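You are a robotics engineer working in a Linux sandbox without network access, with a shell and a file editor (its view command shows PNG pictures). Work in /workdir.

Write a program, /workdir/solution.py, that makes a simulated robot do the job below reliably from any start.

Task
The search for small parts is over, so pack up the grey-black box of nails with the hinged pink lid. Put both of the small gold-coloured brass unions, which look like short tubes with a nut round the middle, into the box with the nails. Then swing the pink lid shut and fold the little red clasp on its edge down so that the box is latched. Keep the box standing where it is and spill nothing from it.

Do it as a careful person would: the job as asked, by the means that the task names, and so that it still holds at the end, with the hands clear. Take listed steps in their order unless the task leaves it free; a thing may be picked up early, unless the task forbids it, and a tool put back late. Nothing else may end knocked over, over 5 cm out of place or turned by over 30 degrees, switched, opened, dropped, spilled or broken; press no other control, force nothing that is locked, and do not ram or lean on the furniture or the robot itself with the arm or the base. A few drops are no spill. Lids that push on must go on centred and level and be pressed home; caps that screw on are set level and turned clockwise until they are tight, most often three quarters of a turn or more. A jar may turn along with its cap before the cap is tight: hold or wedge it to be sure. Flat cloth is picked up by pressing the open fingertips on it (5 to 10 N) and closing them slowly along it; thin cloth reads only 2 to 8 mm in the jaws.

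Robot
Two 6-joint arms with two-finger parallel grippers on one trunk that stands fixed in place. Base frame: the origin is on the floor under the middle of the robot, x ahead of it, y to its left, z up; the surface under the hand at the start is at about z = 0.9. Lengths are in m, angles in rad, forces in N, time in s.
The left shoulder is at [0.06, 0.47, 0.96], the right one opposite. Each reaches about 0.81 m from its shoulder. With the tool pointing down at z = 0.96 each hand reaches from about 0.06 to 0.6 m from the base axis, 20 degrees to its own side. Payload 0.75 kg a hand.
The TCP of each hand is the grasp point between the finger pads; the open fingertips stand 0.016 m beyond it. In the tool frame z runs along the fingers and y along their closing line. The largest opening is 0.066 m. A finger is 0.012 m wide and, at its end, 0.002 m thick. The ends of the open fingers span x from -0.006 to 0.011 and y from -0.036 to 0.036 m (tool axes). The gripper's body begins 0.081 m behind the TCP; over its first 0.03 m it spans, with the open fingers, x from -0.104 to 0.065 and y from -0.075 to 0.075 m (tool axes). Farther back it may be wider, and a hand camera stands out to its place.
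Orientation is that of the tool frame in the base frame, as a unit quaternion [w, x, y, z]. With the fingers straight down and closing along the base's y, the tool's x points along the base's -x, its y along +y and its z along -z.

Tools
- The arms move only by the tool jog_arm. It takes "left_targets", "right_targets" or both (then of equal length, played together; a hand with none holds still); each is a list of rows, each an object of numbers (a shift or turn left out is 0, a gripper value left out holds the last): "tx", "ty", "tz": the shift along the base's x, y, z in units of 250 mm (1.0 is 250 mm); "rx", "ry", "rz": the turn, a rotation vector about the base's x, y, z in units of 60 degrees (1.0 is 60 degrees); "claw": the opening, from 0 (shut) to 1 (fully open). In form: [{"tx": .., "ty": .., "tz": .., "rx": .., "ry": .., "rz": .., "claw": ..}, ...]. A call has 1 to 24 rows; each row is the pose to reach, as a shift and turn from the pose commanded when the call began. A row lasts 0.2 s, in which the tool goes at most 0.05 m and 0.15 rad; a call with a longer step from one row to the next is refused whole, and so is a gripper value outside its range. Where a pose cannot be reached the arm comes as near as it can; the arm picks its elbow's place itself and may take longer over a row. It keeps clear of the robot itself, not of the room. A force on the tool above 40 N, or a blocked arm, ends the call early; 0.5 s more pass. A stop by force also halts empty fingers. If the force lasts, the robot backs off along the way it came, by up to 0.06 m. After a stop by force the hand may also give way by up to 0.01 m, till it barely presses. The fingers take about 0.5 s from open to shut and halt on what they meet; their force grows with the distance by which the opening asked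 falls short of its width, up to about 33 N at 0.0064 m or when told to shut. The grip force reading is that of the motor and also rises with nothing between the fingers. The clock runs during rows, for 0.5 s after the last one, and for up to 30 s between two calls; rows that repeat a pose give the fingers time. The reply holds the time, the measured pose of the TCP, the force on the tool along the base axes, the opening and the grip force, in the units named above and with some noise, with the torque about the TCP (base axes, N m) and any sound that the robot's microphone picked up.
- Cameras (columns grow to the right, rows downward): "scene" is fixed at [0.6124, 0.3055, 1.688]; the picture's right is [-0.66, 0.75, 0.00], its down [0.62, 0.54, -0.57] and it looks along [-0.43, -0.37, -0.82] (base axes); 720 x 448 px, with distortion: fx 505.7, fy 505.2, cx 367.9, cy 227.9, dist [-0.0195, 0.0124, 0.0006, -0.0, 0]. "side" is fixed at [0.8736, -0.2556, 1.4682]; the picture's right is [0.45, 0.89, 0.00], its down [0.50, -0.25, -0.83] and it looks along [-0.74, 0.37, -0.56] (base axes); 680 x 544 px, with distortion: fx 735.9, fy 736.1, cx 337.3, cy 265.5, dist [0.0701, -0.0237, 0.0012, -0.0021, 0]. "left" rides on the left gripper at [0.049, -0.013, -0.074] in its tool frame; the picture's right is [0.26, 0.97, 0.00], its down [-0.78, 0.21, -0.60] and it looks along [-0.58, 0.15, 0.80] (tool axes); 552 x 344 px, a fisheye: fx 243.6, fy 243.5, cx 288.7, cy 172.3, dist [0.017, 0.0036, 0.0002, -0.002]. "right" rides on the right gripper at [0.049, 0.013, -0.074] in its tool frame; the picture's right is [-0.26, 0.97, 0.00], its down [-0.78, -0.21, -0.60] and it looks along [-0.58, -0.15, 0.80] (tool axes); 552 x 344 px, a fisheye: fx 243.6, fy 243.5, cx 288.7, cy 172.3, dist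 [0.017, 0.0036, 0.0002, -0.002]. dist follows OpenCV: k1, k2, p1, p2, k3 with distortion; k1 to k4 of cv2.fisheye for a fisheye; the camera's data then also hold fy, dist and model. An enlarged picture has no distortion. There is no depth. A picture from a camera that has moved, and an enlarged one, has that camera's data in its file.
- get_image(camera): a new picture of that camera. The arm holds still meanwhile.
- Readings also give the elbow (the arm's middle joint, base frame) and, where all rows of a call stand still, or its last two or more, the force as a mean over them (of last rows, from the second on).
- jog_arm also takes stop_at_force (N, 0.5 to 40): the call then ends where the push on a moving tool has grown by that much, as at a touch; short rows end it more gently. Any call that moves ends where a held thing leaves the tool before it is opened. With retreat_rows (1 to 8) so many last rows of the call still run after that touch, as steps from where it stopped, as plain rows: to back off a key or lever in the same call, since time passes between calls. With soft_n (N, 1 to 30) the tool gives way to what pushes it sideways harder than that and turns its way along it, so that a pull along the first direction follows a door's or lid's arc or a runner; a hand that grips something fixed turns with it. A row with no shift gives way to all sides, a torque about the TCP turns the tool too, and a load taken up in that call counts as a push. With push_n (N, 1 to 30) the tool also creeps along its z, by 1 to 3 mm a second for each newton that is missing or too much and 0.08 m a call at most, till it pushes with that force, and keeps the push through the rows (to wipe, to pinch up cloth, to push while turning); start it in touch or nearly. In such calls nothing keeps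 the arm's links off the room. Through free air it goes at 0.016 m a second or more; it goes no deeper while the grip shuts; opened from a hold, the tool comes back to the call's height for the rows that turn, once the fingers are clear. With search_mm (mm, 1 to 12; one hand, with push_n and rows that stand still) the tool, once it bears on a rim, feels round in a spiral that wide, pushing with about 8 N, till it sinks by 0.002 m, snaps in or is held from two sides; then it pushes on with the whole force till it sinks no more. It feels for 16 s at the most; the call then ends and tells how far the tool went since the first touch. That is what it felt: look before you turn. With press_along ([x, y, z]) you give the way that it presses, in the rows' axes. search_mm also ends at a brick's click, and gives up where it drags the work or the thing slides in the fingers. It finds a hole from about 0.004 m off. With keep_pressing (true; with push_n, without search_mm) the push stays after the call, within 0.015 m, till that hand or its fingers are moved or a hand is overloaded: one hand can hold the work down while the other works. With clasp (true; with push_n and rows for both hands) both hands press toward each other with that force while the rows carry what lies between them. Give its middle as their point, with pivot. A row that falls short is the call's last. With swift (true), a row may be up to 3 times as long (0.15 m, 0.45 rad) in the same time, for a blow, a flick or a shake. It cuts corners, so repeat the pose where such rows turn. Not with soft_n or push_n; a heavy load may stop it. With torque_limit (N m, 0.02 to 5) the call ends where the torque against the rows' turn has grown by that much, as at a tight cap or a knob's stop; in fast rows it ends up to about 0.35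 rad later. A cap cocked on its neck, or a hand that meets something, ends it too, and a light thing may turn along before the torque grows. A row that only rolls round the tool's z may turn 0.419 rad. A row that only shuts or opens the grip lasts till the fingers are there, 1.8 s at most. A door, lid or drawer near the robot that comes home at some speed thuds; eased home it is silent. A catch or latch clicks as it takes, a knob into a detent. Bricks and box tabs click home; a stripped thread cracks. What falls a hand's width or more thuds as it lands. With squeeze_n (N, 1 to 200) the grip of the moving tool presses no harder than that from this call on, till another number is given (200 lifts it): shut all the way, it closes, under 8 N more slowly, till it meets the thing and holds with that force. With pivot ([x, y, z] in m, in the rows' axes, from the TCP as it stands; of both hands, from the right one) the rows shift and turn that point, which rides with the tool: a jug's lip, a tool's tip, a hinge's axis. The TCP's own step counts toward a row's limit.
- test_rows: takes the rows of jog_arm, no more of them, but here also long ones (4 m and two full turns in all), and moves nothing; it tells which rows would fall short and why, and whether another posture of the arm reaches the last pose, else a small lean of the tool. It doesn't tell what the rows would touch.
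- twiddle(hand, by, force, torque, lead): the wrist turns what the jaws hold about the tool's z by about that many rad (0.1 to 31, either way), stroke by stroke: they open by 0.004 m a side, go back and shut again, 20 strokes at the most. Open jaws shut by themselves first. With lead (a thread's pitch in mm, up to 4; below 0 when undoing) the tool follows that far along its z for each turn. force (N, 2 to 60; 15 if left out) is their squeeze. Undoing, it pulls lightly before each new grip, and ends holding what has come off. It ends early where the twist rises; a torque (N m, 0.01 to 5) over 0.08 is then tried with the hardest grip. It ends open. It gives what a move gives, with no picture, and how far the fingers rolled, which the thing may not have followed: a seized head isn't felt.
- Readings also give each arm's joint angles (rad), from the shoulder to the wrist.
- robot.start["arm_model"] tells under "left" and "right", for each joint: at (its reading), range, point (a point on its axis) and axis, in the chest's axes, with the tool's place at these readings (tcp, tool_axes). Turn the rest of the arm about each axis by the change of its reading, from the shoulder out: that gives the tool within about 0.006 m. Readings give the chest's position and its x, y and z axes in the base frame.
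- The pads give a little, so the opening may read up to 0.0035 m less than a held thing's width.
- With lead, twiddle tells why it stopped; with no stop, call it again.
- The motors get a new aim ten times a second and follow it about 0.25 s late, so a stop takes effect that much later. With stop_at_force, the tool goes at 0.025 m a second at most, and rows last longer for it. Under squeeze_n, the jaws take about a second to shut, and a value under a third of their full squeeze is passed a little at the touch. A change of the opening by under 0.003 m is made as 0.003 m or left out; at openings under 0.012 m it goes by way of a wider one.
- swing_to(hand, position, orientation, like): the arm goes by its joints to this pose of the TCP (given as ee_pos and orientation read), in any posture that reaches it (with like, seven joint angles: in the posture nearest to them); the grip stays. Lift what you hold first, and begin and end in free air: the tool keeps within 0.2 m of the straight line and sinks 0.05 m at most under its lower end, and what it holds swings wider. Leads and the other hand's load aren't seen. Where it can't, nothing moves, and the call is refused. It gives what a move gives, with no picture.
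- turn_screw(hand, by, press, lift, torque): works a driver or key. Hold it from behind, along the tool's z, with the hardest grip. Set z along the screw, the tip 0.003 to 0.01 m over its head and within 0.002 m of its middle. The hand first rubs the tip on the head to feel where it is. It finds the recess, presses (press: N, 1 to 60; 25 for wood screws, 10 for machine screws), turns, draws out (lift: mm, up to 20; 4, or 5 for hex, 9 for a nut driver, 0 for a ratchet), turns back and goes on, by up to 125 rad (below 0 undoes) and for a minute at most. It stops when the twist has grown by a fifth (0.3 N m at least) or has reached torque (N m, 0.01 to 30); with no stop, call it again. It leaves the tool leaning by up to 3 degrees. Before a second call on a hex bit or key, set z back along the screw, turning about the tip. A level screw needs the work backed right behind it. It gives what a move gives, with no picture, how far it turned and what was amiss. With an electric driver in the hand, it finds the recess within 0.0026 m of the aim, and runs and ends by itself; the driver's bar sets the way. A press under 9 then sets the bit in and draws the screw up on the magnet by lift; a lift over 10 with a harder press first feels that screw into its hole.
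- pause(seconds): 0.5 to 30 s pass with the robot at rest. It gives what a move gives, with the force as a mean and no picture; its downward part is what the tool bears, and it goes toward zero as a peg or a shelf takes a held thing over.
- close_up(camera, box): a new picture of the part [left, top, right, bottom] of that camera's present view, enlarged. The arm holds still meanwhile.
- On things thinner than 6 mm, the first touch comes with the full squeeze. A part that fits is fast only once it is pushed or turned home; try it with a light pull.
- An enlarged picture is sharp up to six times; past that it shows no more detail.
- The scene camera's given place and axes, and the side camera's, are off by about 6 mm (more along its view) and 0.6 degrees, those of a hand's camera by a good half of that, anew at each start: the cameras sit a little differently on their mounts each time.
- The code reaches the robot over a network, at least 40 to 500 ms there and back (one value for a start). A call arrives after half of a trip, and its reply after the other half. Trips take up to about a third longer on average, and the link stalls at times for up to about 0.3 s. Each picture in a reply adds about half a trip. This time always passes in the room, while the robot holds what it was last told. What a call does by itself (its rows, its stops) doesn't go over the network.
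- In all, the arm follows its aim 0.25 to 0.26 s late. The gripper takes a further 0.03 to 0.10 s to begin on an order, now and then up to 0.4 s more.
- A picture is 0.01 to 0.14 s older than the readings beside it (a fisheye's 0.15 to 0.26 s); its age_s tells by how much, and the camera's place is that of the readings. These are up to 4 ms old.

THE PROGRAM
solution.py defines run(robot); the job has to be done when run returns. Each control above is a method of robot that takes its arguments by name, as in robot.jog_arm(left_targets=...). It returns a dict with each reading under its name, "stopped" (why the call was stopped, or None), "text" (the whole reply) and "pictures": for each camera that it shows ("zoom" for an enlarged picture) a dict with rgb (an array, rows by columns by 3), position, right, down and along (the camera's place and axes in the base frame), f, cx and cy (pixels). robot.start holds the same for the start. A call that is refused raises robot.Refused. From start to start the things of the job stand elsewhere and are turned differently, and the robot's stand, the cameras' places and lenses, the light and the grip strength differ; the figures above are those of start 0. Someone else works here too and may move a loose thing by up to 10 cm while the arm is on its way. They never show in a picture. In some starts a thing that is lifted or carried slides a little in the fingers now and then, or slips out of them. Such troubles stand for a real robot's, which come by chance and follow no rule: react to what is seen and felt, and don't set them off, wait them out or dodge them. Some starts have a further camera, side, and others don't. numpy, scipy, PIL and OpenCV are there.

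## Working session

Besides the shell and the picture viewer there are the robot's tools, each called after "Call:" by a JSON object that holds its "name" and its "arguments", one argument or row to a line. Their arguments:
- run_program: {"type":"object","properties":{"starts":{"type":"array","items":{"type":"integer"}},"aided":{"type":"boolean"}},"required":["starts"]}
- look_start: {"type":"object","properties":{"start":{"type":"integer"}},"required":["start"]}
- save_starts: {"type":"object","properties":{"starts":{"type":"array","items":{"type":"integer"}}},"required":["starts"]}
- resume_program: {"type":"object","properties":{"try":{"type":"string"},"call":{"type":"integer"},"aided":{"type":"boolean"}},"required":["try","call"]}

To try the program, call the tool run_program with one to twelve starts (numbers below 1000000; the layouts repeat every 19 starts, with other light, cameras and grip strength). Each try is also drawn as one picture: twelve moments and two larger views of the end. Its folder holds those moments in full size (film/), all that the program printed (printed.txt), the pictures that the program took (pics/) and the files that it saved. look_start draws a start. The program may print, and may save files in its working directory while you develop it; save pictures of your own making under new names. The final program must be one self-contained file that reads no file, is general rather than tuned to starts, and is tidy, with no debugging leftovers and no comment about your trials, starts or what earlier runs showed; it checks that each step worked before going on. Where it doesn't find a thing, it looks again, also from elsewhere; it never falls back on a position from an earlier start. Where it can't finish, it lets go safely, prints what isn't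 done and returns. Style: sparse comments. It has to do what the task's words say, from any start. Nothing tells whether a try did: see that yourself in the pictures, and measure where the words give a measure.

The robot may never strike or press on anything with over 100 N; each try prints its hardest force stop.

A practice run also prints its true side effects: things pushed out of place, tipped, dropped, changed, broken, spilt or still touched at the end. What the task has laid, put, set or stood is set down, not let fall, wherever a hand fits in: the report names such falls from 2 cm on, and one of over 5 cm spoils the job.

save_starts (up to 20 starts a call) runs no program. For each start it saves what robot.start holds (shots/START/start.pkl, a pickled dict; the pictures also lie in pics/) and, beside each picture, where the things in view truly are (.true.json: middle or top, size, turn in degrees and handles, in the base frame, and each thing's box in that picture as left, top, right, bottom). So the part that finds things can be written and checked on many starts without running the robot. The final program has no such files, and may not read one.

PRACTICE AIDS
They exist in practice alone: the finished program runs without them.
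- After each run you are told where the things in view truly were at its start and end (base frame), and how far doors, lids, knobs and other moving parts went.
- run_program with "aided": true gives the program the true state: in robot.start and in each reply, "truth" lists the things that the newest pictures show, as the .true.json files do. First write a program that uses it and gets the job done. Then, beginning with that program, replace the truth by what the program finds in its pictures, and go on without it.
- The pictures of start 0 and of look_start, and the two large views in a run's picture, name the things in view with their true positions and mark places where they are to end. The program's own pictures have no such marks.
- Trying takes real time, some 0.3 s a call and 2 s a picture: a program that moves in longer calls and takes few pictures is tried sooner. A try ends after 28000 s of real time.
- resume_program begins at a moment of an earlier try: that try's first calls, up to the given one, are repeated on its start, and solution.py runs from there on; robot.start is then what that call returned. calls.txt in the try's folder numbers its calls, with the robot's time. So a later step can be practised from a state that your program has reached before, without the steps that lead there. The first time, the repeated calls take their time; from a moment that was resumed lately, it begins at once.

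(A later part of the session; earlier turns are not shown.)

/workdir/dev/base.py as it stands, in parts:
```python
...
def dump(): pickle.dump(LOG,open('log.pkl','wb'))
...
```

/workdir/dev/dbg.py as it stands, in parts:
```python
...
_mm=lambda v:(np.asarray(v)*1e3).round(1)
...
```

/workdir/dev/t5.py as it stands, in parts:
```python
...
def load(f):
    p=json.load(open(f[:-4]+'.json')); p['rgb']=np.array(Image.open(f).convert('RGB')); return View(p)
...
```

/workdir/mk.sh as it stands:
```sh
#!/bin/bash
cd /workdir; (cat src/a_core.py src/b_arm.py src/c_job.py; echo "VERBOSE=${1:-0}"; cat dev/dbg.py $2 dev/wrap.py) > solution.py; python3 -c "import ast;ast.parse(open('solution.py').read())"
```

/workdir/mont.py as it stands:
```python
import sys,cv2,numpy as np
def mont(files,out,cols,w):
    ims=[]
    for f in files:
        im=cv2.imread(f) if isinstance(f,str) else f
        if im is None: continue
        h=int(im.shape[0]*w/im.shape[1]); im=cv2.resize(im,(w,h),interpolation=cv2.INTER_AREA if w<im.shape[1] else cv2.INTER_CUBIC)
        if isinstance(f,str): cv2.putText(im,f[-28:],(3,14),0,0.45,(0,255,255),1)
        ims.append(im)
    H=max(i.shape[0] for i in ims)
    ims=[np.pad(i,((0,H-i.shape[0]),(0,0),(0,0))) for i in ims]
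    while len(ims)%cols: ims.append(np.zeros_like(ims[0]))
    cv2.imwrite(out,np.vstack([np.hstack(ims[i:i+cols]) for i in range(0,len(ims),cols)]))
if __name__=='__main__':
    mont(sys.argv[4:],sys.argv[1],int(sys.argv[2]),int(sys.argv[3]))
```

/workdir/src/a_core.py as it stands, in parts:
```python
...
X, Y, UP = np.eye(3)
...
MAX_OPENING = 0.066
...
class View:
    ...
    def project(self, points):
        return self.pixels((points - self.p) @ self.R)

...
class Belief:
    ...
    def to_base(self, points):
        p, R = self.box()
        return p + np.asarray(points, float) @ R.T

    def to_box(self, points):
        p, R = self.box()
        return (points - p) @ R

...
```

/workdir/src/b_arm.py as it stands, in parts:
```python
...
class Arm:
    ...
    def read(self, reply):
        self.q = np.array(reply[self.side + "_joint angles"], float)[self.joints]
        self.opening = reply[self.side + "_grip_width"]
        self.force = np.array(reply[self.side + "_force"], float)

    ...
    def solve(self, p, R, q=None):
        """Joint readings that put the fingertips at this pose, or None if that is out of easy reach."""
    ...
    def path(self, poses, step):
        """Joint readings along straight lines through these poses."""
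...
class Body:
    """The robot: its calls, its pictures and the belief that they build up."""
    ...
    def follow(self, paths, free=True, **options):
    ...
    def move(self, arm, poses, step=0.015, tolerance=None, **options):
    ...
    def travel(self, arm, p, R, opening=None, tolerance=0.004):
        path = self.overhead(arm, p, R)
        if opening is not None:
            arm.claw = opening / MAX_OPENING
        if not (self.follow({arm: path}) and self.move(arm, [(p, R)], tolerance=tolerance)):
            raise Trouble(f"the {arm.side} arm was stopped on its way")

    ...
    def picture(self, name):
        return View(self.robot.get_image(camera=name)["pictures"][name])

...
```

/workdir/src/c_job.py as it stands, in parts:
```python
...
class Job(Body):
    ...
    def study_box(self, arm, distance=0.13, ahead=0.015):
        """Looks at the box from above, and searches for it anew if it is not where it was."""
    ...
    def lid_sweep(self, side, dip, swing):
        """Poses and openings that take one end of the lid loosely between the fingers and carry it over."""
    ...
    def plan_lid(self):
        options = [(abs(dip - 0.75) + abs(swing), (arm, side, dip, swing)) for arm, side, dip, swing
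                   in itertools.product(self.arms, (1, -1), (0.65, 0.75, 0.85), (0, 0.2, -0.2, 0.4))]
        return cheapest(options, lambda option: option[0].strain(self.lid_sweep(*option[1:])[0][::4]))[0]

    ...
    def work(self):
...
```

```bash
cd /workdir && cat runs/011_start0/printed.txt | head -90
```

```text
[5] move l to [-25.8  64.2 193.1] err [ 1.2 -1.4 -1.6] F [-1.3  1.3 -9.5]
[6] look l creep 0.2 True [(68, 68, 4.7), (127, 139, 5.0)] box [365.  -28.8 900.3] 0.4
[9] move r to [-21.5 -49.6 199.1] err [ 0.3 -0.2 -0.7] F [-6.7 -6.  -9.8]
[10] look r creep 0.3 True [(67, 68, 6.4), (108, 118, 11.0)] box [360.6 -29.7 900.3] -0.7
[15] move r to [ -40.9 -156.1  116. ] err [ 0.  -0.3 -1.3] F [-2.7 -3.5 -7. ]
[16] look r creep 0.5 True [(68, 68, 0.1), (98, 108, 3.9)] box [359.3 -32.5 899.6] -0.6
[16] spot_near [ 320.2 -184.   905.6] 96 doubt 0.21
[18] move r to [ -37.4 -151.9   48. ] err [ 0.7 -1.5 -2.9] F [1.5 0.2 7.2]
[19] look r creep 1.3 True [(65, 74, 1.0)] box [359.5 -32.9 899.6] -0.6
[19] spot_near [ 320.7 -185.   905.6] 96 doubt 0.19
[21] move r to [ -37.3 -152.5   15.4] err [-0.9  1.  -0.6] F [-8.2 -5.8  1. ]
[22] move r to [ -37.3 -152.5    1.5] err [ 0.5 -1.3  0.4] F [0.7 1.4 7.1]
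[23] grip 0.000 -> 0.013 at [ -36.9 -153.9    0.7] [ 321.1 -186.4  900.3]
[24] move r to [ -37.3 -152.5   48. ] err [ 0.6 -0.1 -0.5] F [ 0.9  0.8 -9.6]
[26] move r to [ -4. -35.  48.] err [2.5 0.6 1.3] F [10.9 13.3  0.7]
[27] move r to [ -4. -35.  19.] err [-0.5 -1.1 -0.8] F [2.3 2.5 6.2]
[28] grip 0.025 -> 0.0248 at [ -5.6 -35.1  18.2] [353.5 -67.9 917.9]
[29] move r to [ -5.3 -35.1  58. ] err [-0.3  0.8 -4.4] F [-0.9  0.3 -9.1]
[31] move r to [-18.7 -27.9 155.6] err [-1.7  1.2  1.3] F [13.1 19.3  9. ]
[32] look r creep 0.5 True [(68, 68, 0.2), (124, 133, 1.3)] box [359.1 -33.5 899.8] -0.4
[32] count_inside [array([-12.9, -34.2,  18. ])]
[37] move l to [ 72.5 236.4 116. ] err [ 1.  -0.9 -1.2] F [ 3.4 -2.  -6.6]
[38] look l creep 1.1 False [(62, 68, 0.0), (43, 43, 0.9)] box [359.1 -33.5 899.8] -0.4
[38] spot_near [423.4 197.6 905.8] 118 doubt 0.15
[40] move l to [ 62.7 231.5  48. ] err [-0.6  0.2 -2.3] F [ 3.7 -1.   6.9]
[41] look l creep 1.2 False [(25, 106, 1.3)] box [359.1 -33.5 899.8] -0.4
[41] spot_near [424.  198.5 905.8] 118 doubt 0.13
[43] move l to [ 63.2 232.4  15.4] err [-1.1  0.8 -0.8] F [-15.3  11.6  -4.2]
[44] move l to [ 63.2 232.4   1.5] err [-1.4 -0.1  1.6] F [ 3.1 -1.6  7.2]
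[45] move l to [ 63.2 232.4   1.5] err [-1.3 -0.1 -1.7] F [-15.2  10.9  -2.5]
[46] move l to [ 63.2 232.4   1.5] err [ 0.1 -1.8  0.8] F [-7.6  5.8 -6.1]
[47] grip 0.000 -> 0.013 at [ 63.7 231.    3.7] [424.4 197.1 903.5]
[48] move l to [ 63.2 232.4  48. ] err [ 1.7 -0.1 -2.7] F [ -1.9  -0.4 -10.5]
[49] move l to [-6.8 39.3 48. ] err [-1.4  1.4 -1.5] F [-12.8  19.8  -4.4]
[50] move l to [-4. 35. 19.] err [ 0.6 -0.1 -1.5] F [-0.1 -1.3  4.8]
[51] grip 0.025 -> 0.0248 at [-3.4 34.9 17.5] [355.9   1.4 917.3]
[52] move l to [-7.3 41.  58. ] err [ 0.9 -0.2 -3.2] F [ -1.8   0.8 -10. ]
[54] move l to [-23.   38.1 152.2] err [1.2 0.1 0.9] F [ 13.8 -23.5  10.1]
[55] look l creep 1.0 True [(63, 68, 0.1), (116, 129, 1.2)] box [358.5 -32.7 899.9] -0.3
[55] count_inside [array([-12.4, -34. ,  18. ]), array([-3.1, 34.2, 18. ])]
[58] move r to [ -4.5 -27.4 155.6] err [ 0.9  0.6 -3.3] F [10.2 15.7  4.8]
[59] look r creep 1.0 True [(68, 68, 0.1), (92, 106, 1.2)] box [357.7 -33.7 899.9] -0.4
[62] move r to [ 127.1 -122.9   46.1] err [-0.4  0.5 -0.4] F [-16.1  -5.5  -0.7]
[63] move r to [127.1 -97.9  31.1] err [-1.  -0.1 -0.8] F [-14.3  -7.4   0.7]
[64] move r to [127.1 -77.9  31.1] err [-0.2 -0.2 -0.8] F [-14.2  -8.6  -0.1]
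   >> 65 ['heard: thud']
[71] move r to [-37.2 -77.9  57.7] err [2.6 2.1 9.2] F [-2.  -5.4 35.8]
[72] move r to [-34.7 -93.8  67. ] err [-5.2  4.2  0.4] F [10.4 15.1 24.2]
[73] move r to [ -34.7 -120.8   82. ] err [ -3.6  -3.2 -13.6] F [ 7.2 10.5 15. ]
[76] move r to [-18.8 -27.9 155.6] err [-0.  -1.9 -7.3] F [-11.1 -15.9  -8.8]
[77] look r creep 0.2 False [(61, 68, 0.1), (68, 130, 9.5)] box [357.6 -33.8 899.8] -0.5
[79] move r to [-22.4 -33.3 179.7] err [-0.3  0.7 -0.2] F [ 9.2 16.5  5.5]
[80] look r creep 1.3 False [(65, 68, 0.1), (65, 136, 16.2)] box [357.5 -33.8 899.8] -0.5
[85] move r to [-30.5 -35.2 203.9] err [ 0.5 -0.2  0.2] F [ 1.5  0.8 -8.1]
[86] look r creep 0.7 True [(68, 68, 0.1), (118, 127, 11.6)] box [349.2 -86.8 899.4] 3.8
[89] move l to [-35.2  59.9 142.6] err [ 0.3  0.6 -3.5] F [-1.8  1.4 -9.8]
[90] look l creep 1.2 True [(63, 68, 0.1), (104, 125, 1.3)] box [349.3 -86.6 899.7] 3.8
[93] move r to [ -7.4  -8.6 159.5] err [ 0.1  0.2 -2. ] F [-1.5  0.8 -9.2]
[94] look r creep 0.6 True [(65, 68, 0.1), (116, 125, 0.5)] box [349.2 -86.3 899.6] 3.7
[96] move r to [65.1  4.4 71. ] err [-0.5  0.1 -2. ] F [28.7 18.1  2.5]
[100] move r to [54.1  4.4 26. ] err [ 0.1 -0.3  1.1] F [-2.  -1.5  4.2]
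[101] move r to [48.1  4.4 26. ] err [ 0.7  0.2 -5.8] F [24.5 14.  -2.1]
[105] move l to [-64.5  -4.5  70. ] err [-0.5 -0.4 -2.5] F [  4.3 -26.4   0.3]
[109] move l to [-64.5  -4.5  50. ] err [0.6 0.6 1.1] F [-2.1  6.8  2.9]
[110] move l to [-55.4  -4.5  23.5] err [ 0.4 -0.4 -0.6] F [-1.3 -5.   5.8]
    l [-55.6  -6.3  21.5] F [-6.3  3.5  3.8] 8 r [47.3  4.9 23.7] F [26.8 16.3  0.4] 31 False
    l [-53.6  -4.9  17.3] F [-9.9 16.7 -0.9] 19 r [47.   1.5 23.2] F [29.3 15.1 -0.4] 33 False
    l [-53.   -4.6  16.1] F [-9.3 -1.8  1.1] 10 r [47.7  1.  23.9] F [25.5 11.1 -3.1] 28 False
    l [-52.4  -7.2  20.4] F [-13.2   3.2  -0.3] 14 r [48.6  1.1 25.1] F [22.2  7.5 -5.4] 24 False
    l [-52.4  -6.8  19.2] F [-12.5  -4.5  -2.1] 13 r [48.7  1.2 27.5] F [36.4 14.2 -3.5] 39 False
Not finished: the right arm cannot reach a pose that it needs
Traceback (most recent call last):
  File "solution.py", line 1055, in run
    try: _run(spy)
         ~~~~^^^^^
  File "solution.py", line 1012, in run
    job.park(*job.arms)
    ~~~~~~~~^^^^^^^^^^^
  File "solution.py", line 576, in park
    paths[arm] = self.overhead(arm, p, frame(-UP, Y))
                 ~~~~~~~~~~~~~^^^^^^^^^^^^^^^^^^^^^^^
  File "solution.py", line 547, in overhead
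    path = arm.path([(p0 + UP * (level - p0[2]), R0)], 0.02) if p0[2] < level - 0.02 else [arm.q]
           ~~~~~~~~^^^^^^^^^^^^^^^^^^^^^^^^^^^^^^^^^^^^^^^^^
  File "solution.py", line 462, in path
    raise Trouble(f"the {self.side} arm cannot reach a pose that it needs")
```

View /workdir/runs/011_start0/film.png

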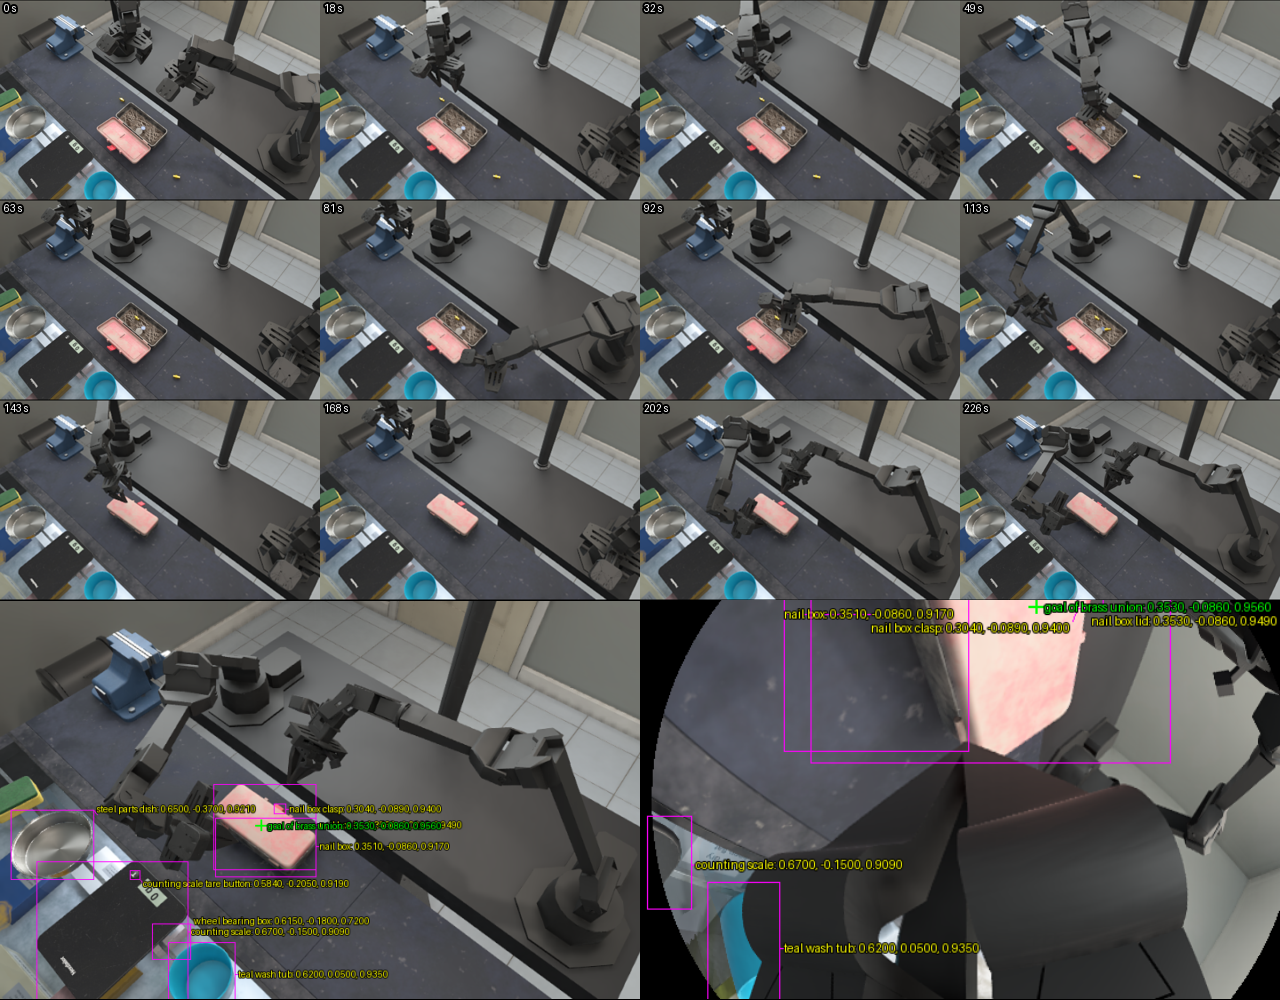

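```bash
cd /workdir && ls runs/011_start0/pics runs/011_start0/film | head -60; sed -n 60,80p runs/011_start0/calls.txt | cut -c1-150; python3 - <<'E'
import pickle,numpy as np,cv2
L=pickle.load(open('runs/011_start0/log.pkl','rb'))
ims=[]
for i in (10,32,55,59):
    im=list(L[i][2]['pictures'].values())[0]['rgb']
    ims.append(cv2.resize(im[40:260,110:470],None,fx=2,fy=2,interpolation=cv2.INTER_CUBIC))
cv2.imwrite('v/a.png',np.vstack([np.hstack(ims[:2]),np.hstack(ims[2:])])[...,::-1])
E
```

```text
runs/011_start0/film:
00_0s.png
01_18s.png
02_32s.png
03_49s.png
04_63s.png
05_81s.png
06_92s.png
07_113s.png
08_143s.png
09_168s.png
10_202s.png
11_226s.png

runs/011_start0/pics:
000_left.json
000_left.png
000_right.json
000_right.png
000_scene.json
000_scene.png
000_side.json
000_side.png
002_scene.json
002_scene.png
003_side.json
003_side.png
007_left.json
007_left.png
012_right.json
012_right.png
015_scene.json
015_scene.png
016_side.json
016_side.png
019_right.json
019_right.png
023_right.json
023_right.png
040_right.json
040_right.png
043_scene.json
043_scene.png
044_side.json
044_side.png
047_left.json
047_left.png
051_left.json
051_left.png
069_left.json
069_left.png
075_right.json
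075_right.png
097_right.json
097_right.png
101_right.json
101_right.png
103_scene.json
103_scene.png
104_side.json
60 111.6 s jog_arm
61 113.5 s jog_arm
62 114.6 s jog_arm
63 116.2 s jog_arm
64 118.1 s jog_arm
65 123.2 s jog_arm
66 126.9 s jog_arm
67 128.4 s jog_arm
68 129.7 s jog_arm
69 131.2 s jog_arm
70 132.7 s jog_arm
71 134.0 s jog_arm
72 136.1 s jog_arm
73 137.6 s jog_arm
74 142.7 s jog_arm
75 147.0 s jog_arm
76 148.4 s jog_arm
77 148.6 s get_image
78 150.5 s jog_arm
79 151.6 s jog_arm
80 151.8 s get_image
```

View /workdir/v/a.png

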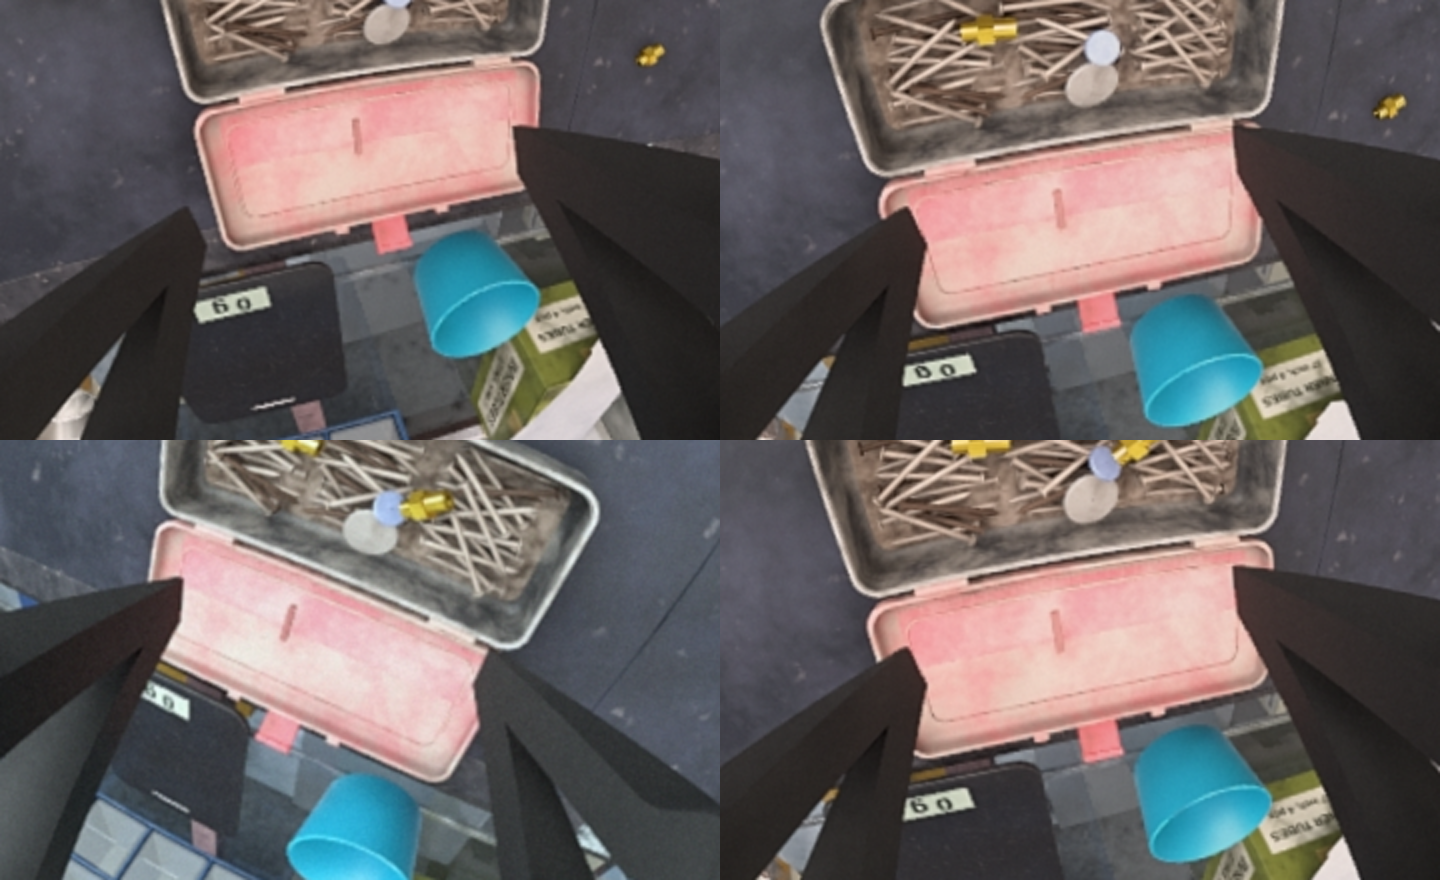

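```bash
cd /workdir && python3 - <<'E'
import json,glob,numpy as np
names={}
for s in range(20):
    T={}
    for f in glob.glob(f'shots/{s}/**/*.true.json',recursive=True):
        d=json.load(open(f))
        d=d if isinstance(d,list) else d.get('things',d)
        for t in d: 
            T[(t['name'],tuple(t.get('middle',t.get('top'))))]=t; names[t['name']]=names.get(t['name'],0)+1
    box=[t for t in T.values() if t['name']=='nail box'][0]
    print(s,[(t['name'],((np.array(t['middle'])-box['middle']+[0,0,.017])*1e3).round().tolist(),t.get('size')) for t in T.values() if 'disc' in t['name'] or 'coin' in t['name'] or 'washer' in t['name']])
print(names)
E
cat > /tmp/top.py <<'E'
import pickle,sys,numpy as np,cv2
exec(open('src/a_core.py').read())
import json,glob
out=[]
for s in range(0,20):
    st=pickle.load(open(f'shots/{s}/start.pkl','rb'))
    d=None
    for f in glob.glob(f'shots/{s}/**/*.true.json',recursive=True):
        d=json.load(open(f)); d=d if isinstance(d,list) else d.get('things',d)
        b=[t for t in d if t['name']=='nail box']
        if b: box=b[0]['middle']
    best=None
    for c in ('left','right'):
        v=View(st['pictures'][c])
        g=np.stack(np.meshgrid(np.arange(.06,-.06,-.0008),np.arange(.125,-.125,-.0008),indexing='ij'),-1)+box[:2]
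        uv=v.project(np.dstack([g,np.full(g.shape[:2],.915)])).astype(np.float32)
        im=cv2.remap(v.rgb,uv[...,0],uv[...,1],cv2.INTER_CUBIC)
        if best is None or im.mean()>best.mean(): best=im
    out.append(best)
cv2.imwrite('v/a.png',np.vstack([np.hstack(out[i:i+4]) for i in range(0,20,4)])[...,::-1])
E
python3 /tmp/top.py
```

```text
Traceback (most recent call last):
  File "<stdin>", line 9, in <module>
TypeError: 'NoneType' object is not iterable
Traceback (most recent call last):
  File "/tmp/top.py", line 11, in <module>
    if b: box=b[0]['middle']
              ~~~~^^^^^^^^^^
KeyError: 'middle'
```

View /workdir/v/a.png

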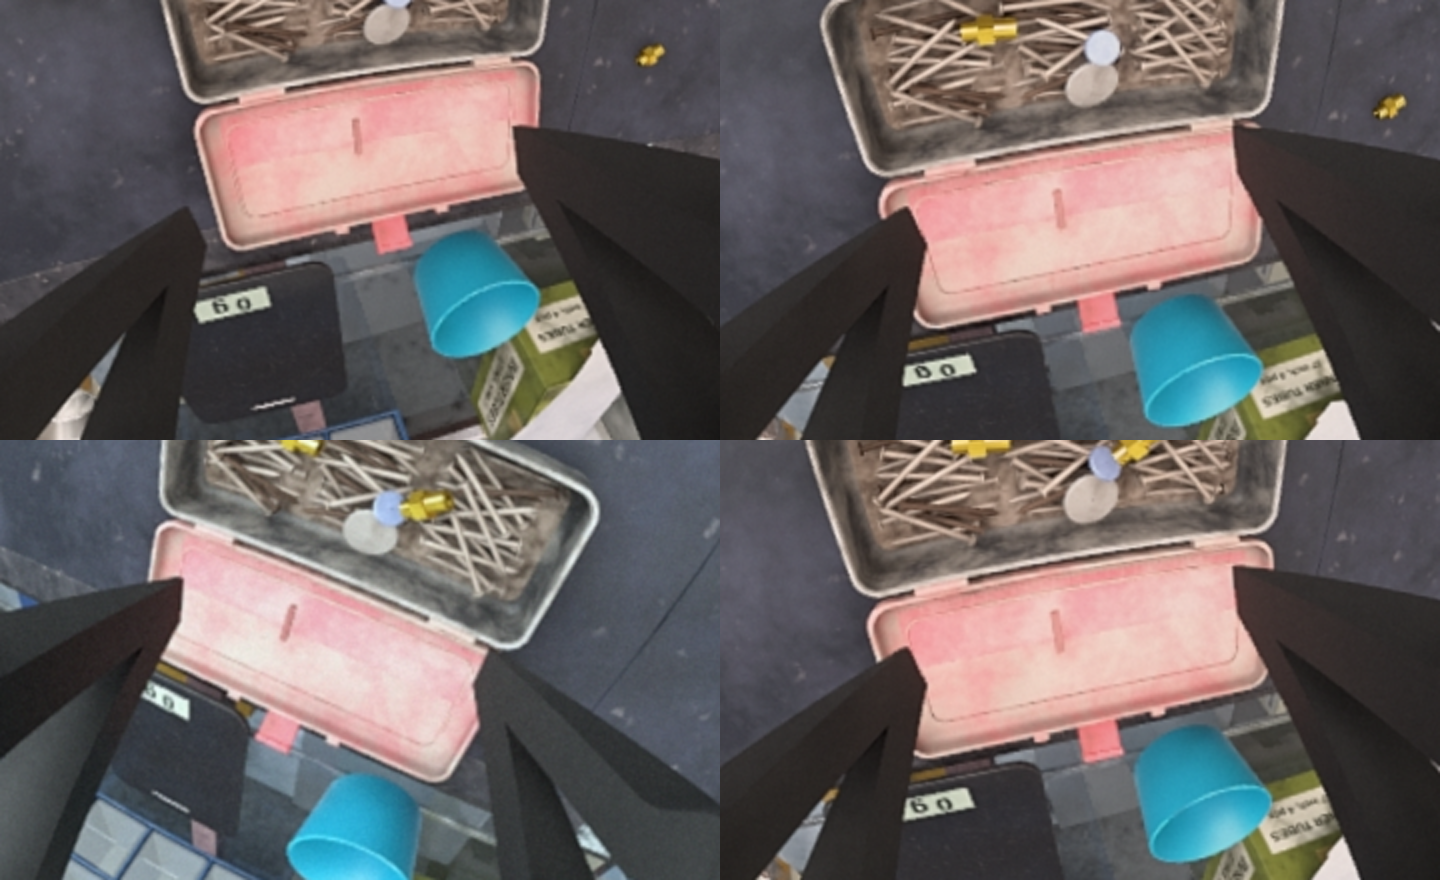

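```bash
cd /workdir && ls shots/0 shots/0/pics; head -c 700 shots/0/pics/*left.true.json; cat shots/*/pics/*.true.json | grep -o '"name": "[^"]*"' | sort | uniq -c
```

```text
shots/0:
pics
start.pkl

shots/0/pics:
000_left.json
000_left.png
000_left.true.json
000_right.json
000_right.png
000_right.true.json
000_scene.json
000_scene.png
000_scene.true.json
000_side.json
000_side.png
000_side.true.json
{"time_s": 0.0, "things": [{"name": "brass union", "centre": [0.422, 0.201, 0.906], "size": [0.024, 0.014, 0.012], "yaw": 118.0, "tilt": 0, "foot_top_z": [0.9, 0.912], "box": [320, 163, 336, 174]}, {"name": "nail box", "centre": [0.359, -0.03, 0.917], "size": [0.205, 0.091, 0.034], "yaw": -90.0, "tilt": 0, "foot_top_z": [0.9, 0.934], "box": [99, 51, 257, 155]}, {"name": "brass union", "centre": [0.323, -0.183, 0.906], "size": [0.024, 0.014, 0.012], "yaw": 96.0, "tilt": 0, "foot_top_z": [0.9, 0.912], "box": [85, 62, 103, 78]}, {"name": "nail box lid", "centre": [0.454, -0.03, 0.935], "handles": [[0.497, -0.062, 0.95]], "moves": "turns", "axis": [0.0, 1.0, 0.0], "pivot": [0.406, -0.03, 0.935],    160 "name": "brass union"
     80 "name": "nail box clasp"
     80 "name": "nail box lid"
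     80 "name": "nail box"
    880 "name": "rusty nail"
```

```bash
cd /workdir && sed -i "s/box=b\[0\]\['middle'\]/box=b[0]['centre']/" /tmp/top.py && python3 /tmp/top.py; python3 - <<'E'
import json,numpy as np
for s in (0,1,7):
    T=json.load(open(f'/workdir/shots/{s}/pics/000_scene.true.json'))['things']
    box=[t for t in T if t['name']=='nail box'][0]['centre']
    print([(((np.array(t['centre'])-box+[0,0,.017])*1e3).round().astype(int).tolist(),t['yaw'],t['foot_top_z']) for t in T if t['name']=='rusty nail'], [t['size'] for t in T if t['name']=='rusty nail'][:2])
E
```

```text
[([-20, 64, 14], -65.0, [0.91, 0.917]), ([-16, 55, 17], -128.0, [0.912, 0.922]), ([-31, 62, 6], -88.0, [0.902, 0.91]), ([0, 63, 16], 45.0, [0.912, 0.92]), ([-21, 60, 9], -124.0, [0.906, 0.913]), ([-7, 59, 13], 120.0, [0.91, 0.916]), ([-10, 59, 10], 67.0, [0.905, 0.915]), ([-20, 60, 6], 93.0, [0.902, 0.91]), ([-11, 57, 6], -85.0, [0.902, 0.91]), ([7, 57, 13], -77.0, [0.909, 0.916]), ([-1, 59, 9], -106.0, [0.906, 0.913])] [[0.05, 0.006, 0.006], [0.045, 0.006, 0.006]]
[([-20, 64, 14], -65.0, [0.91, 0.917]), ([-16, 55, 17], -128.0, [0.912, 0.922]), ([0, 63, 16], 45.0, [0.912, 0.92]), ([-31, 62, 6], -88.0, [0.902, 0.91]), ([-21, 60, 9], -124.0, [0.906, 0.913]), ([-7, 59, 13], 120.0, [0.91, 0.916]), ([-10, 59, 10], 67.0, [0.905, 0.915]), ([-20, 60, 6], 93.0, [0.902, 0.91]), ([7, 57, 13], -77.0, [0.909, 0.916]), ([-11, 57, 6], -85.0, [0.902, 0.91]), ([-1, 59, 9], -106.0, [0.906, 0.913])] [[0.05, 0.006, 0.006], [0.045, 0.006, 0.006]]
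[([-20, 64, 14], -65.0, [0.91, 0.917]), ([-16, 55, 17], -128.0, [0.912, 0.922]), ([-31, 62, 6], -88.0, [0.902, 0.91]), ([0, 63, 16], 45.0, [0.912, 0.92]), ([-21, 60, 9], -124.0, [0.906, 0.913]), ([-2, -65, 13], 116.0, [0.909, 0.916]), ([-16, -66, 10], -120.0, [0.905, 0.914]), ([-7, 59, 13], 120.0, [0.91, 0.916]), ([-10, 59, 10], 67.0, [0.905, 0.915]), ([-20, 60, 6], 93.0, [0.902, 0.91]), ([5, -62, 13], -69.0, [0.908, 0.917])] [[0.05, 0.006, 0.006], [0.045, 0.006, 0.006]][ WARN:0@0.513] global loadsave.cpp:1063 imwrite_ Unsupported depth image for selected encoder is fallbacked to CV_8U.
```

View /workdir/v/a.png

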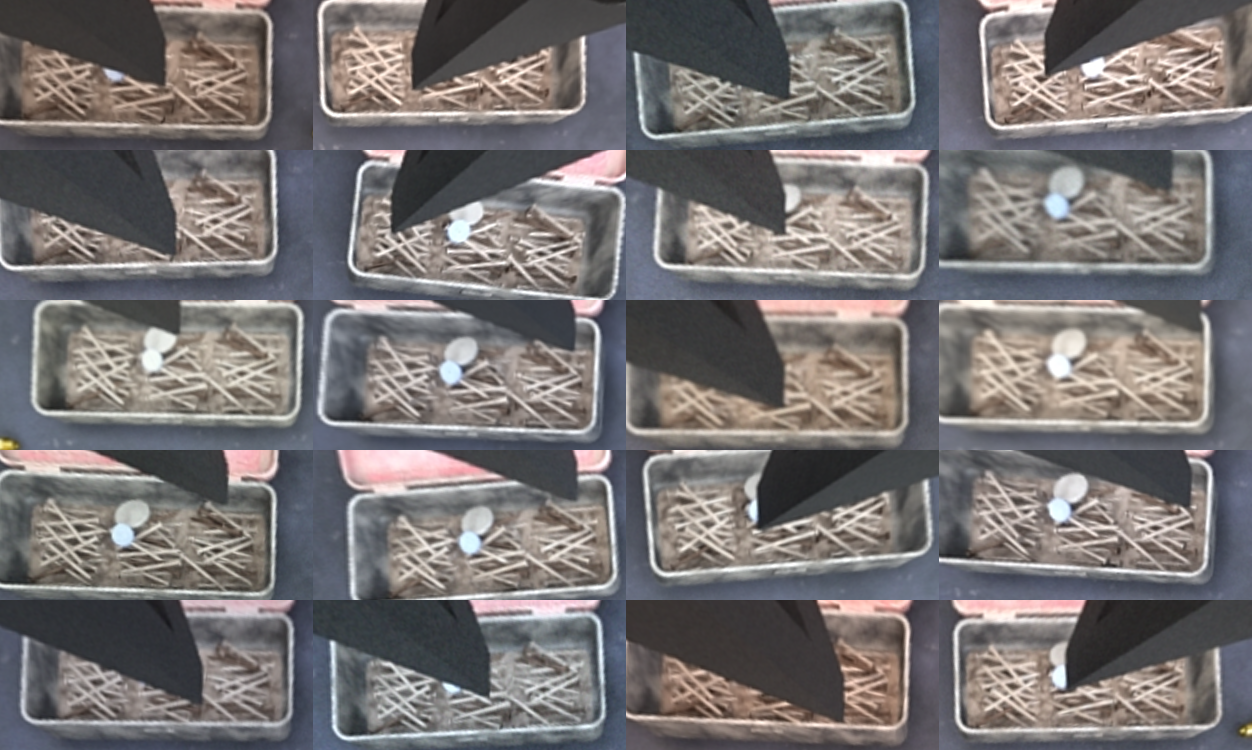

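```bash
cd /workdir && cat > dev/replay.py <<'E'
import pickle,sys,numpy as np
class Done(Exception): pass
class Fake:
    class Refused(Exception): pass
    def __init__(s,path,upto=10**9):
        s.L=pickle.load(open(path,'rb')); s.start=s.L[0][2]; s.i=0; s.upto=upto
    def __getattr__(s,name):
        def call(**k):
            if s.i>=min(s.upto,len(s.L)-1): raise Done
            s.i+=1
            assert s.L[s.i][0]==name,(s.i,name,s.L[s.i][0])
            return s.L[s.i][2]
        return call
def load():
    g={'__name__':'sol'}
    exec(''.join(open(f'/workdir/src/{f}.py').read() for f in ('a_core','b_arm','c_job')),g)
    return g
E
cat > /tmp/top2.py <<'E'
import sys; sys.path.insert(0,'dev')
from replay import *
import cv2
g=load(); globals().update(g)
r=Fake('runs/011_start0/log.pkl',58); j=Job(r); out=[]
old=Body.look
def look(s,arm):
    v,f=old(s,arm)
    if r.i in (6,10,32,55):
        G=np.stack(np.meshgrid(np.arange(.05,-.05,-.00033),np.arange(.11,-.11,-.00033),indexing='ij'),-1)
        uv=v.project(s.belief.to_base(np.dstack([G,np.full(G.shape[:2],.013)]))).astype(np.float32)
        im=cv2.remap(v.rgb,uv[...,0],uv[...,1],cv2.INTER_CUBIC).clip(0,255).astype(np.uint8)
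        for y in np.arange(-.1,.101,.02):
            for x in np.arange(-.04,.041,.02): cv2.circle(im,(int((.11-y)/.00033),int((.05-x)/.00033)),2,(0,255,0) if abs(y)>1e-6 else (255,0,0),-1)
        out.append(im)
    return v,f
Body.look=look
st={}
def shut(s):
    st['lid']=(r.i,{'x':s.belief.x,'P':s.belief.P,'arms':[{k:getattr(a,k) for k in ('q','aim','told','claw','opening','force')} for a in s.arms],'start':r.start,'inside':s.inside,'lid_angle':s.lid_angle,'lid_touched':s.lid_touched}); raise Done
Job.shut_lid=shut
try: j.work()
except Done: pass
pickle.dump(st['lid'][1],open(f'runs/011_start0/state_shut_lid_{st["lid"][0]}.pkl','wb')); print(st['lid'][0])
cv2.imwrite('v/a.png',np.vstack([np.hstack(out[:2]),np.hstack(out[2:])])[...,::-1])
E
python3 /tmp/top2.py
```

```text
55
```

View /workdir/v/a.png

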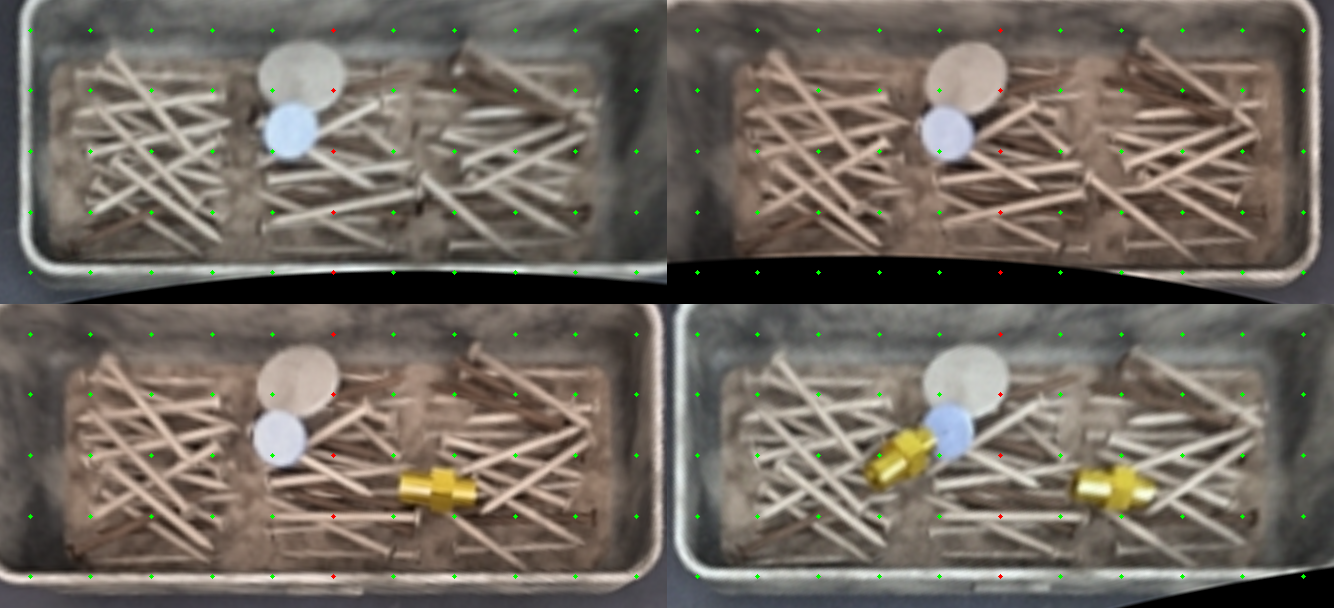

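```bash
cd /workdir && cat > dev/wrap.py <<'E'

import pickle as _pk
class _Spy:
    def __init__(s,robot): s._r=robot; s.start=robot.start; s.Refused=robot.Refused; s.log=[('start',{},dict(robot.start))]
    def __getattr__(s,name):
        def call(**k):
            r=getattr(s._r,name)(**k); s.log.append((name,k,r))
            extra=[l for l in r['text'].split('\n') if l.startswith('heard') or r['stopped'] and not l.startswith(('left','right','chest','time'))]
            if extra: print('   >>',len(s.log)-1,extra)
            return r
        return call
def _checkpoint(name):
    old=getattr(Job,name)
    def new(s):
        st={'x':s.belief.x,'P':s.belief.P,'arms':[{k:getattr(a,k) for k in ('q','aim','told','claw','opening','force')} for a in s.arms],'start':s.robot.start,'inside':s.inside,'lid_angle':s.lid_angle,'lid_touched':s.lid_touched}
        _pk.dump(st,open(f'state_{name}_{len(s.robot.log)-1}.pkl','wb'))
        return old(s)
    setattr(Job,name,new)
for _n in ('shut_lid','latch'): _checkpoint(_n)
_run=run
def run(robot):
    np.set_printoptions(suppress=True,linewidth=200,precision=4)
    spy=_Spy(robot)
    try:
        if 'STATE' in globals():
            st=_pk.load(open(STATE,'rb')); spy.start=st['start']; job=Job(spy)
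            spy.log*=int(STATE.split('_')[-1][:-4])+1
            job.belief.x,job.belief.P=st['x'],st['P']
            for a,d in zip(job.arms,st['arms']): a.__dict__.update(d)
            for k in ('inside','lid_angle','lid_touched'): setattr(job,k,st[k])
            stage(job)
        else: _run(spy)
    finally: _pk.dump(spy.log,open('log.pkl','wb'))
def snap(job,tag,cam='side',half=0.13):
    v=job.picture(cam); c=v.project(job.belief.to_base([0.02,0,0.04])); h=half*v.f[0]/np.linalg.norm(job.belief.box()[0]-v.p)
    r=job.robot.close_up(camera=cam,box=[int(c[0]-1.3*h),int(c[1]-h),int(c[0]+1.3*h),int(c[1]+h)])
    cv2.imwrite(f'snap_{tag}.png',r['pictures']['zoom']['rgb'][...,::-1])
E
cat > dev/e7.py <<'E'
STATE='/workdir/runs/011_start0/state_shut_lid_55.pkl'
def stage(s):
    plan=s.plan_lid(); print(plan[0].side,plan[1:]); arm=plan[0]
    s.study_box(arm)
    poses, openings, outward = s.lid_sweep(*plan[1:])
    (p, R), (p1, R1) = poses[0], poses[-1]
    s.travel(arm, p + 0.045 * outward + 0.015 * UP, R, openings[0], 0.003)
    s.move(arm, [(p + 0.02 * outward, R)], 0.008, 0.002) and s.move(arm, [(p, R)], 0.005)
    snap(s,'00')
    for i in range(0,32,4):
        path=[arm.q]
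        for pose in poses[i+1:i+5]: path.append(arm.solve(*pose,path[-1]))
        s.follow({arm: path[1:]}, claws=[o / MAX_OPENING for o in openings[i+1:i+5]])
        print(i+4,_mm(arm.pose()[0]-poses[i+4][0]),arm.opening,openings[i+4],[_mm(s.belief.to_box(arm.pose()[0]+k*arm.pose()[1][:,1]*arm.opening/2)) for k in (1,-1)])
        snap(s,f'{i+4:02d}')
E
./mk.sh 1 dev/e7.py
```

```text
(no output)
```

Call:
{"name": "resume_program", "arguments": {
  "try": "011_start0",
  "call": 55
}}

```text
start 0: the program ran to its end; ended at 137 s after 35 calls; force stops 0; side effects: blue disc tipped; nail box lid is still touched; picture: runs/012_start0/film.png
truly, at the start (base frame, m): brass union middle [0.422, 0.201, 0.906], turned 118.0 degrees; nail box middle [0.359, -0.03, 0.917], turned -90.0 degrees; brass union middle [0.323, -0.183, 0.906], turned 96.0 degrees; nail box lid middle [0.454, -0.03, 0.935], turned to 166.0 degrees (shut 0.0, open 166.0); nail box clasp middle [0.507, -0.03, 0.953], turned to 60.0 degrees (shut 0.0, open 60.0); rusty nail middle [0.339, 0.034, 0.914], turned -65.0 degrees; rusty nail middle [0.343, 0.025, 0.917], turned -128.0 degrees; rusty nail middle [0.328, 0.032, 0.906], turned -88.0 degrees; rusty nail middle [0.359, 0.033, 0.916], turned 45.0 degrees; rusty nail middle [0.338, 0.03, 0.909], turned -124.0 degrees; rusty nail middle [0.352, 0.029, 0.913], turned 120.0 degrees; rusty nail middle [0.349, 0.029, 0.91], turned 67.0 degrees; rusty nail middle [0.339, 0.03, 0.906], turned 93.0 degrees; rusty nail middle [0.348, 0.027, 0.906], turned -85.0 degrees; rusty nail middle [0.366, 0.027, 0.913], turned -77.0 degrees; rusty nail middle [0.358, 0.029, 0.909], turned -106.0 degrees
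truly, at the end (base frame, m): brass union middle [0.358, 0.007, 0.919], turned 132.0 degrees; nail box middle [0.36, -0.026, 0.917], turned -88.0 degrees; brass union middle [0.351, -0.062, 0.917], turned 85.0 degrees; nail box lid middle [0.361, -0.026, 0.946], turned to -0.0 degrees (shut 0.0, open 166.0); nail box clasp middle [0.305, -0.028, 0.942], turned to 59.9 degrees (shut 0.0, open 60.0); rusty nail middle [0.347, -0.092, 0.909], turned -118.0 degrees; rusty nail middle [0.335, -0.09, 0.906], turned -85.0 degrees; rusty nail middle [0.358, -0.093, 0.912], turned 126.0 degrees; rusty nail middle [0.345, -0.09, 0.906], turned 93.0 degrees; rusty nail middle [0.339, -0.074, 0.912], turned -127.0 degrees; rusty nail middle [0.358, -0.082, 0.909], turned 69.0 degrees; rusty nail middle [0.367, -0.088, 0.913], turned -70.0 degrees; rusty nail middle [0.35, -0.082, 0.906], turned -79.0 degrees; rusty nail middle [0.355, -0.087, 0.906], turned -82.0 degrees; rusty nail middle [0.365, -0.087, 0.909], turned -103.0 degrees; rusty nail middle [0.365, -0.088, 0.906], turned 97.0 degrees
truly, parts that move: nail box lid turns from 0 (shut) to 166 (open) degrees: 166 at the start, -0 to 166 on the way, -0 at the end; nail box clasp turns from 0 (shut) to 60 (open) degrees: 60 at the start, 59.9 to 60 on the way, 59.9 at the end; vice jaw slides from 0 (shut) to 80 (open) mm: 0 at the start, 0 to 0 on the way, 0 at the end; vice screw bar turns from 0 (shut) to 200 (open) degrees: 0 at the start, 0 to 0 on the way, 0 at the end; counting scale tare button slides from 0 (shut) to 2 (open) mm: -0 at the start, -0 to -0 on the way, -0 at the end
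right (-1, 0.75, 0)
[58] move r to [ -4.5 -27.4 155.6] err [-0.2  1.4 -6. ] F [ 4.   8.6 -1.4]
[59] look r creep 1.0 True [(68, 68, 0.1), (95, 107, 1.1)] box [357.8 -33.6 899.9] -0.3
[62] move r to [ 127.1 -122.9   46.1] err [-1.2  0.  -1. ] F [-16.6  -6.   -0.6]
[63] move r to [127.1 -97.9  31.1] err [ 0.5 -0.4  0.7] F [-13.5  -7.8   0.8]
[64] move r to [127.1 -77.9  31.1] err [-0.3  0.1 -0.8] F [-14.4  -9.7   1.4]
4 [ 0.6  0.7 -3.3] 0.0461 0.047 [array([147.9, -70.5,  67.5]), array([112.4, -90.6,  46. ])]
8 [1.4 0.8 0.2] 0.043 0.042 [array([135.5, -76.2,  93.9]), array([ 98.3, -90.8,  78. ])]
12 [-0.3 -0.5  3.8] 0.0371 0.037000000000000005 [array([112.4, -85.5, 105.3]), array([ 76.6, -91.9,  98.1])]
16 [-0.5  0.9  0.6] 0.031 0.032 [array([ 82.8, -90.7, 102.5]), array([ 51.8, -90.5, 102.2])]
   >> 79 ['heard: thud']
20 [ 0.4 -0.1  1.4] 0.031 0.032 [array([ 44.4, -93. ,  99.7]), array([ 13.7, -90.3, 102.4])]
24 [-0.1  0.   2. ] 0.031 0.032 [array([  7. , -91.4,  92.1]), array([-23. , -85.9,  97.8])]
28 [-0.3 -0.2  2.5] 0.043 0.041999999999999996 [array([-11.4, -92.1,  71.9]), array([-47.6, -76. ,  88.6])]
32 [ 1.8  1.2 10.5] 0.0515 0.052 [array([-18.6, -90. ,  54. ]), array([-52.3, -63.5,  82.6])]
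```

```bash
cd /workdir && python3 mont.py v/a.png 3 440 runs/012_start0/snap_*.png
```

```text
(no output)
```

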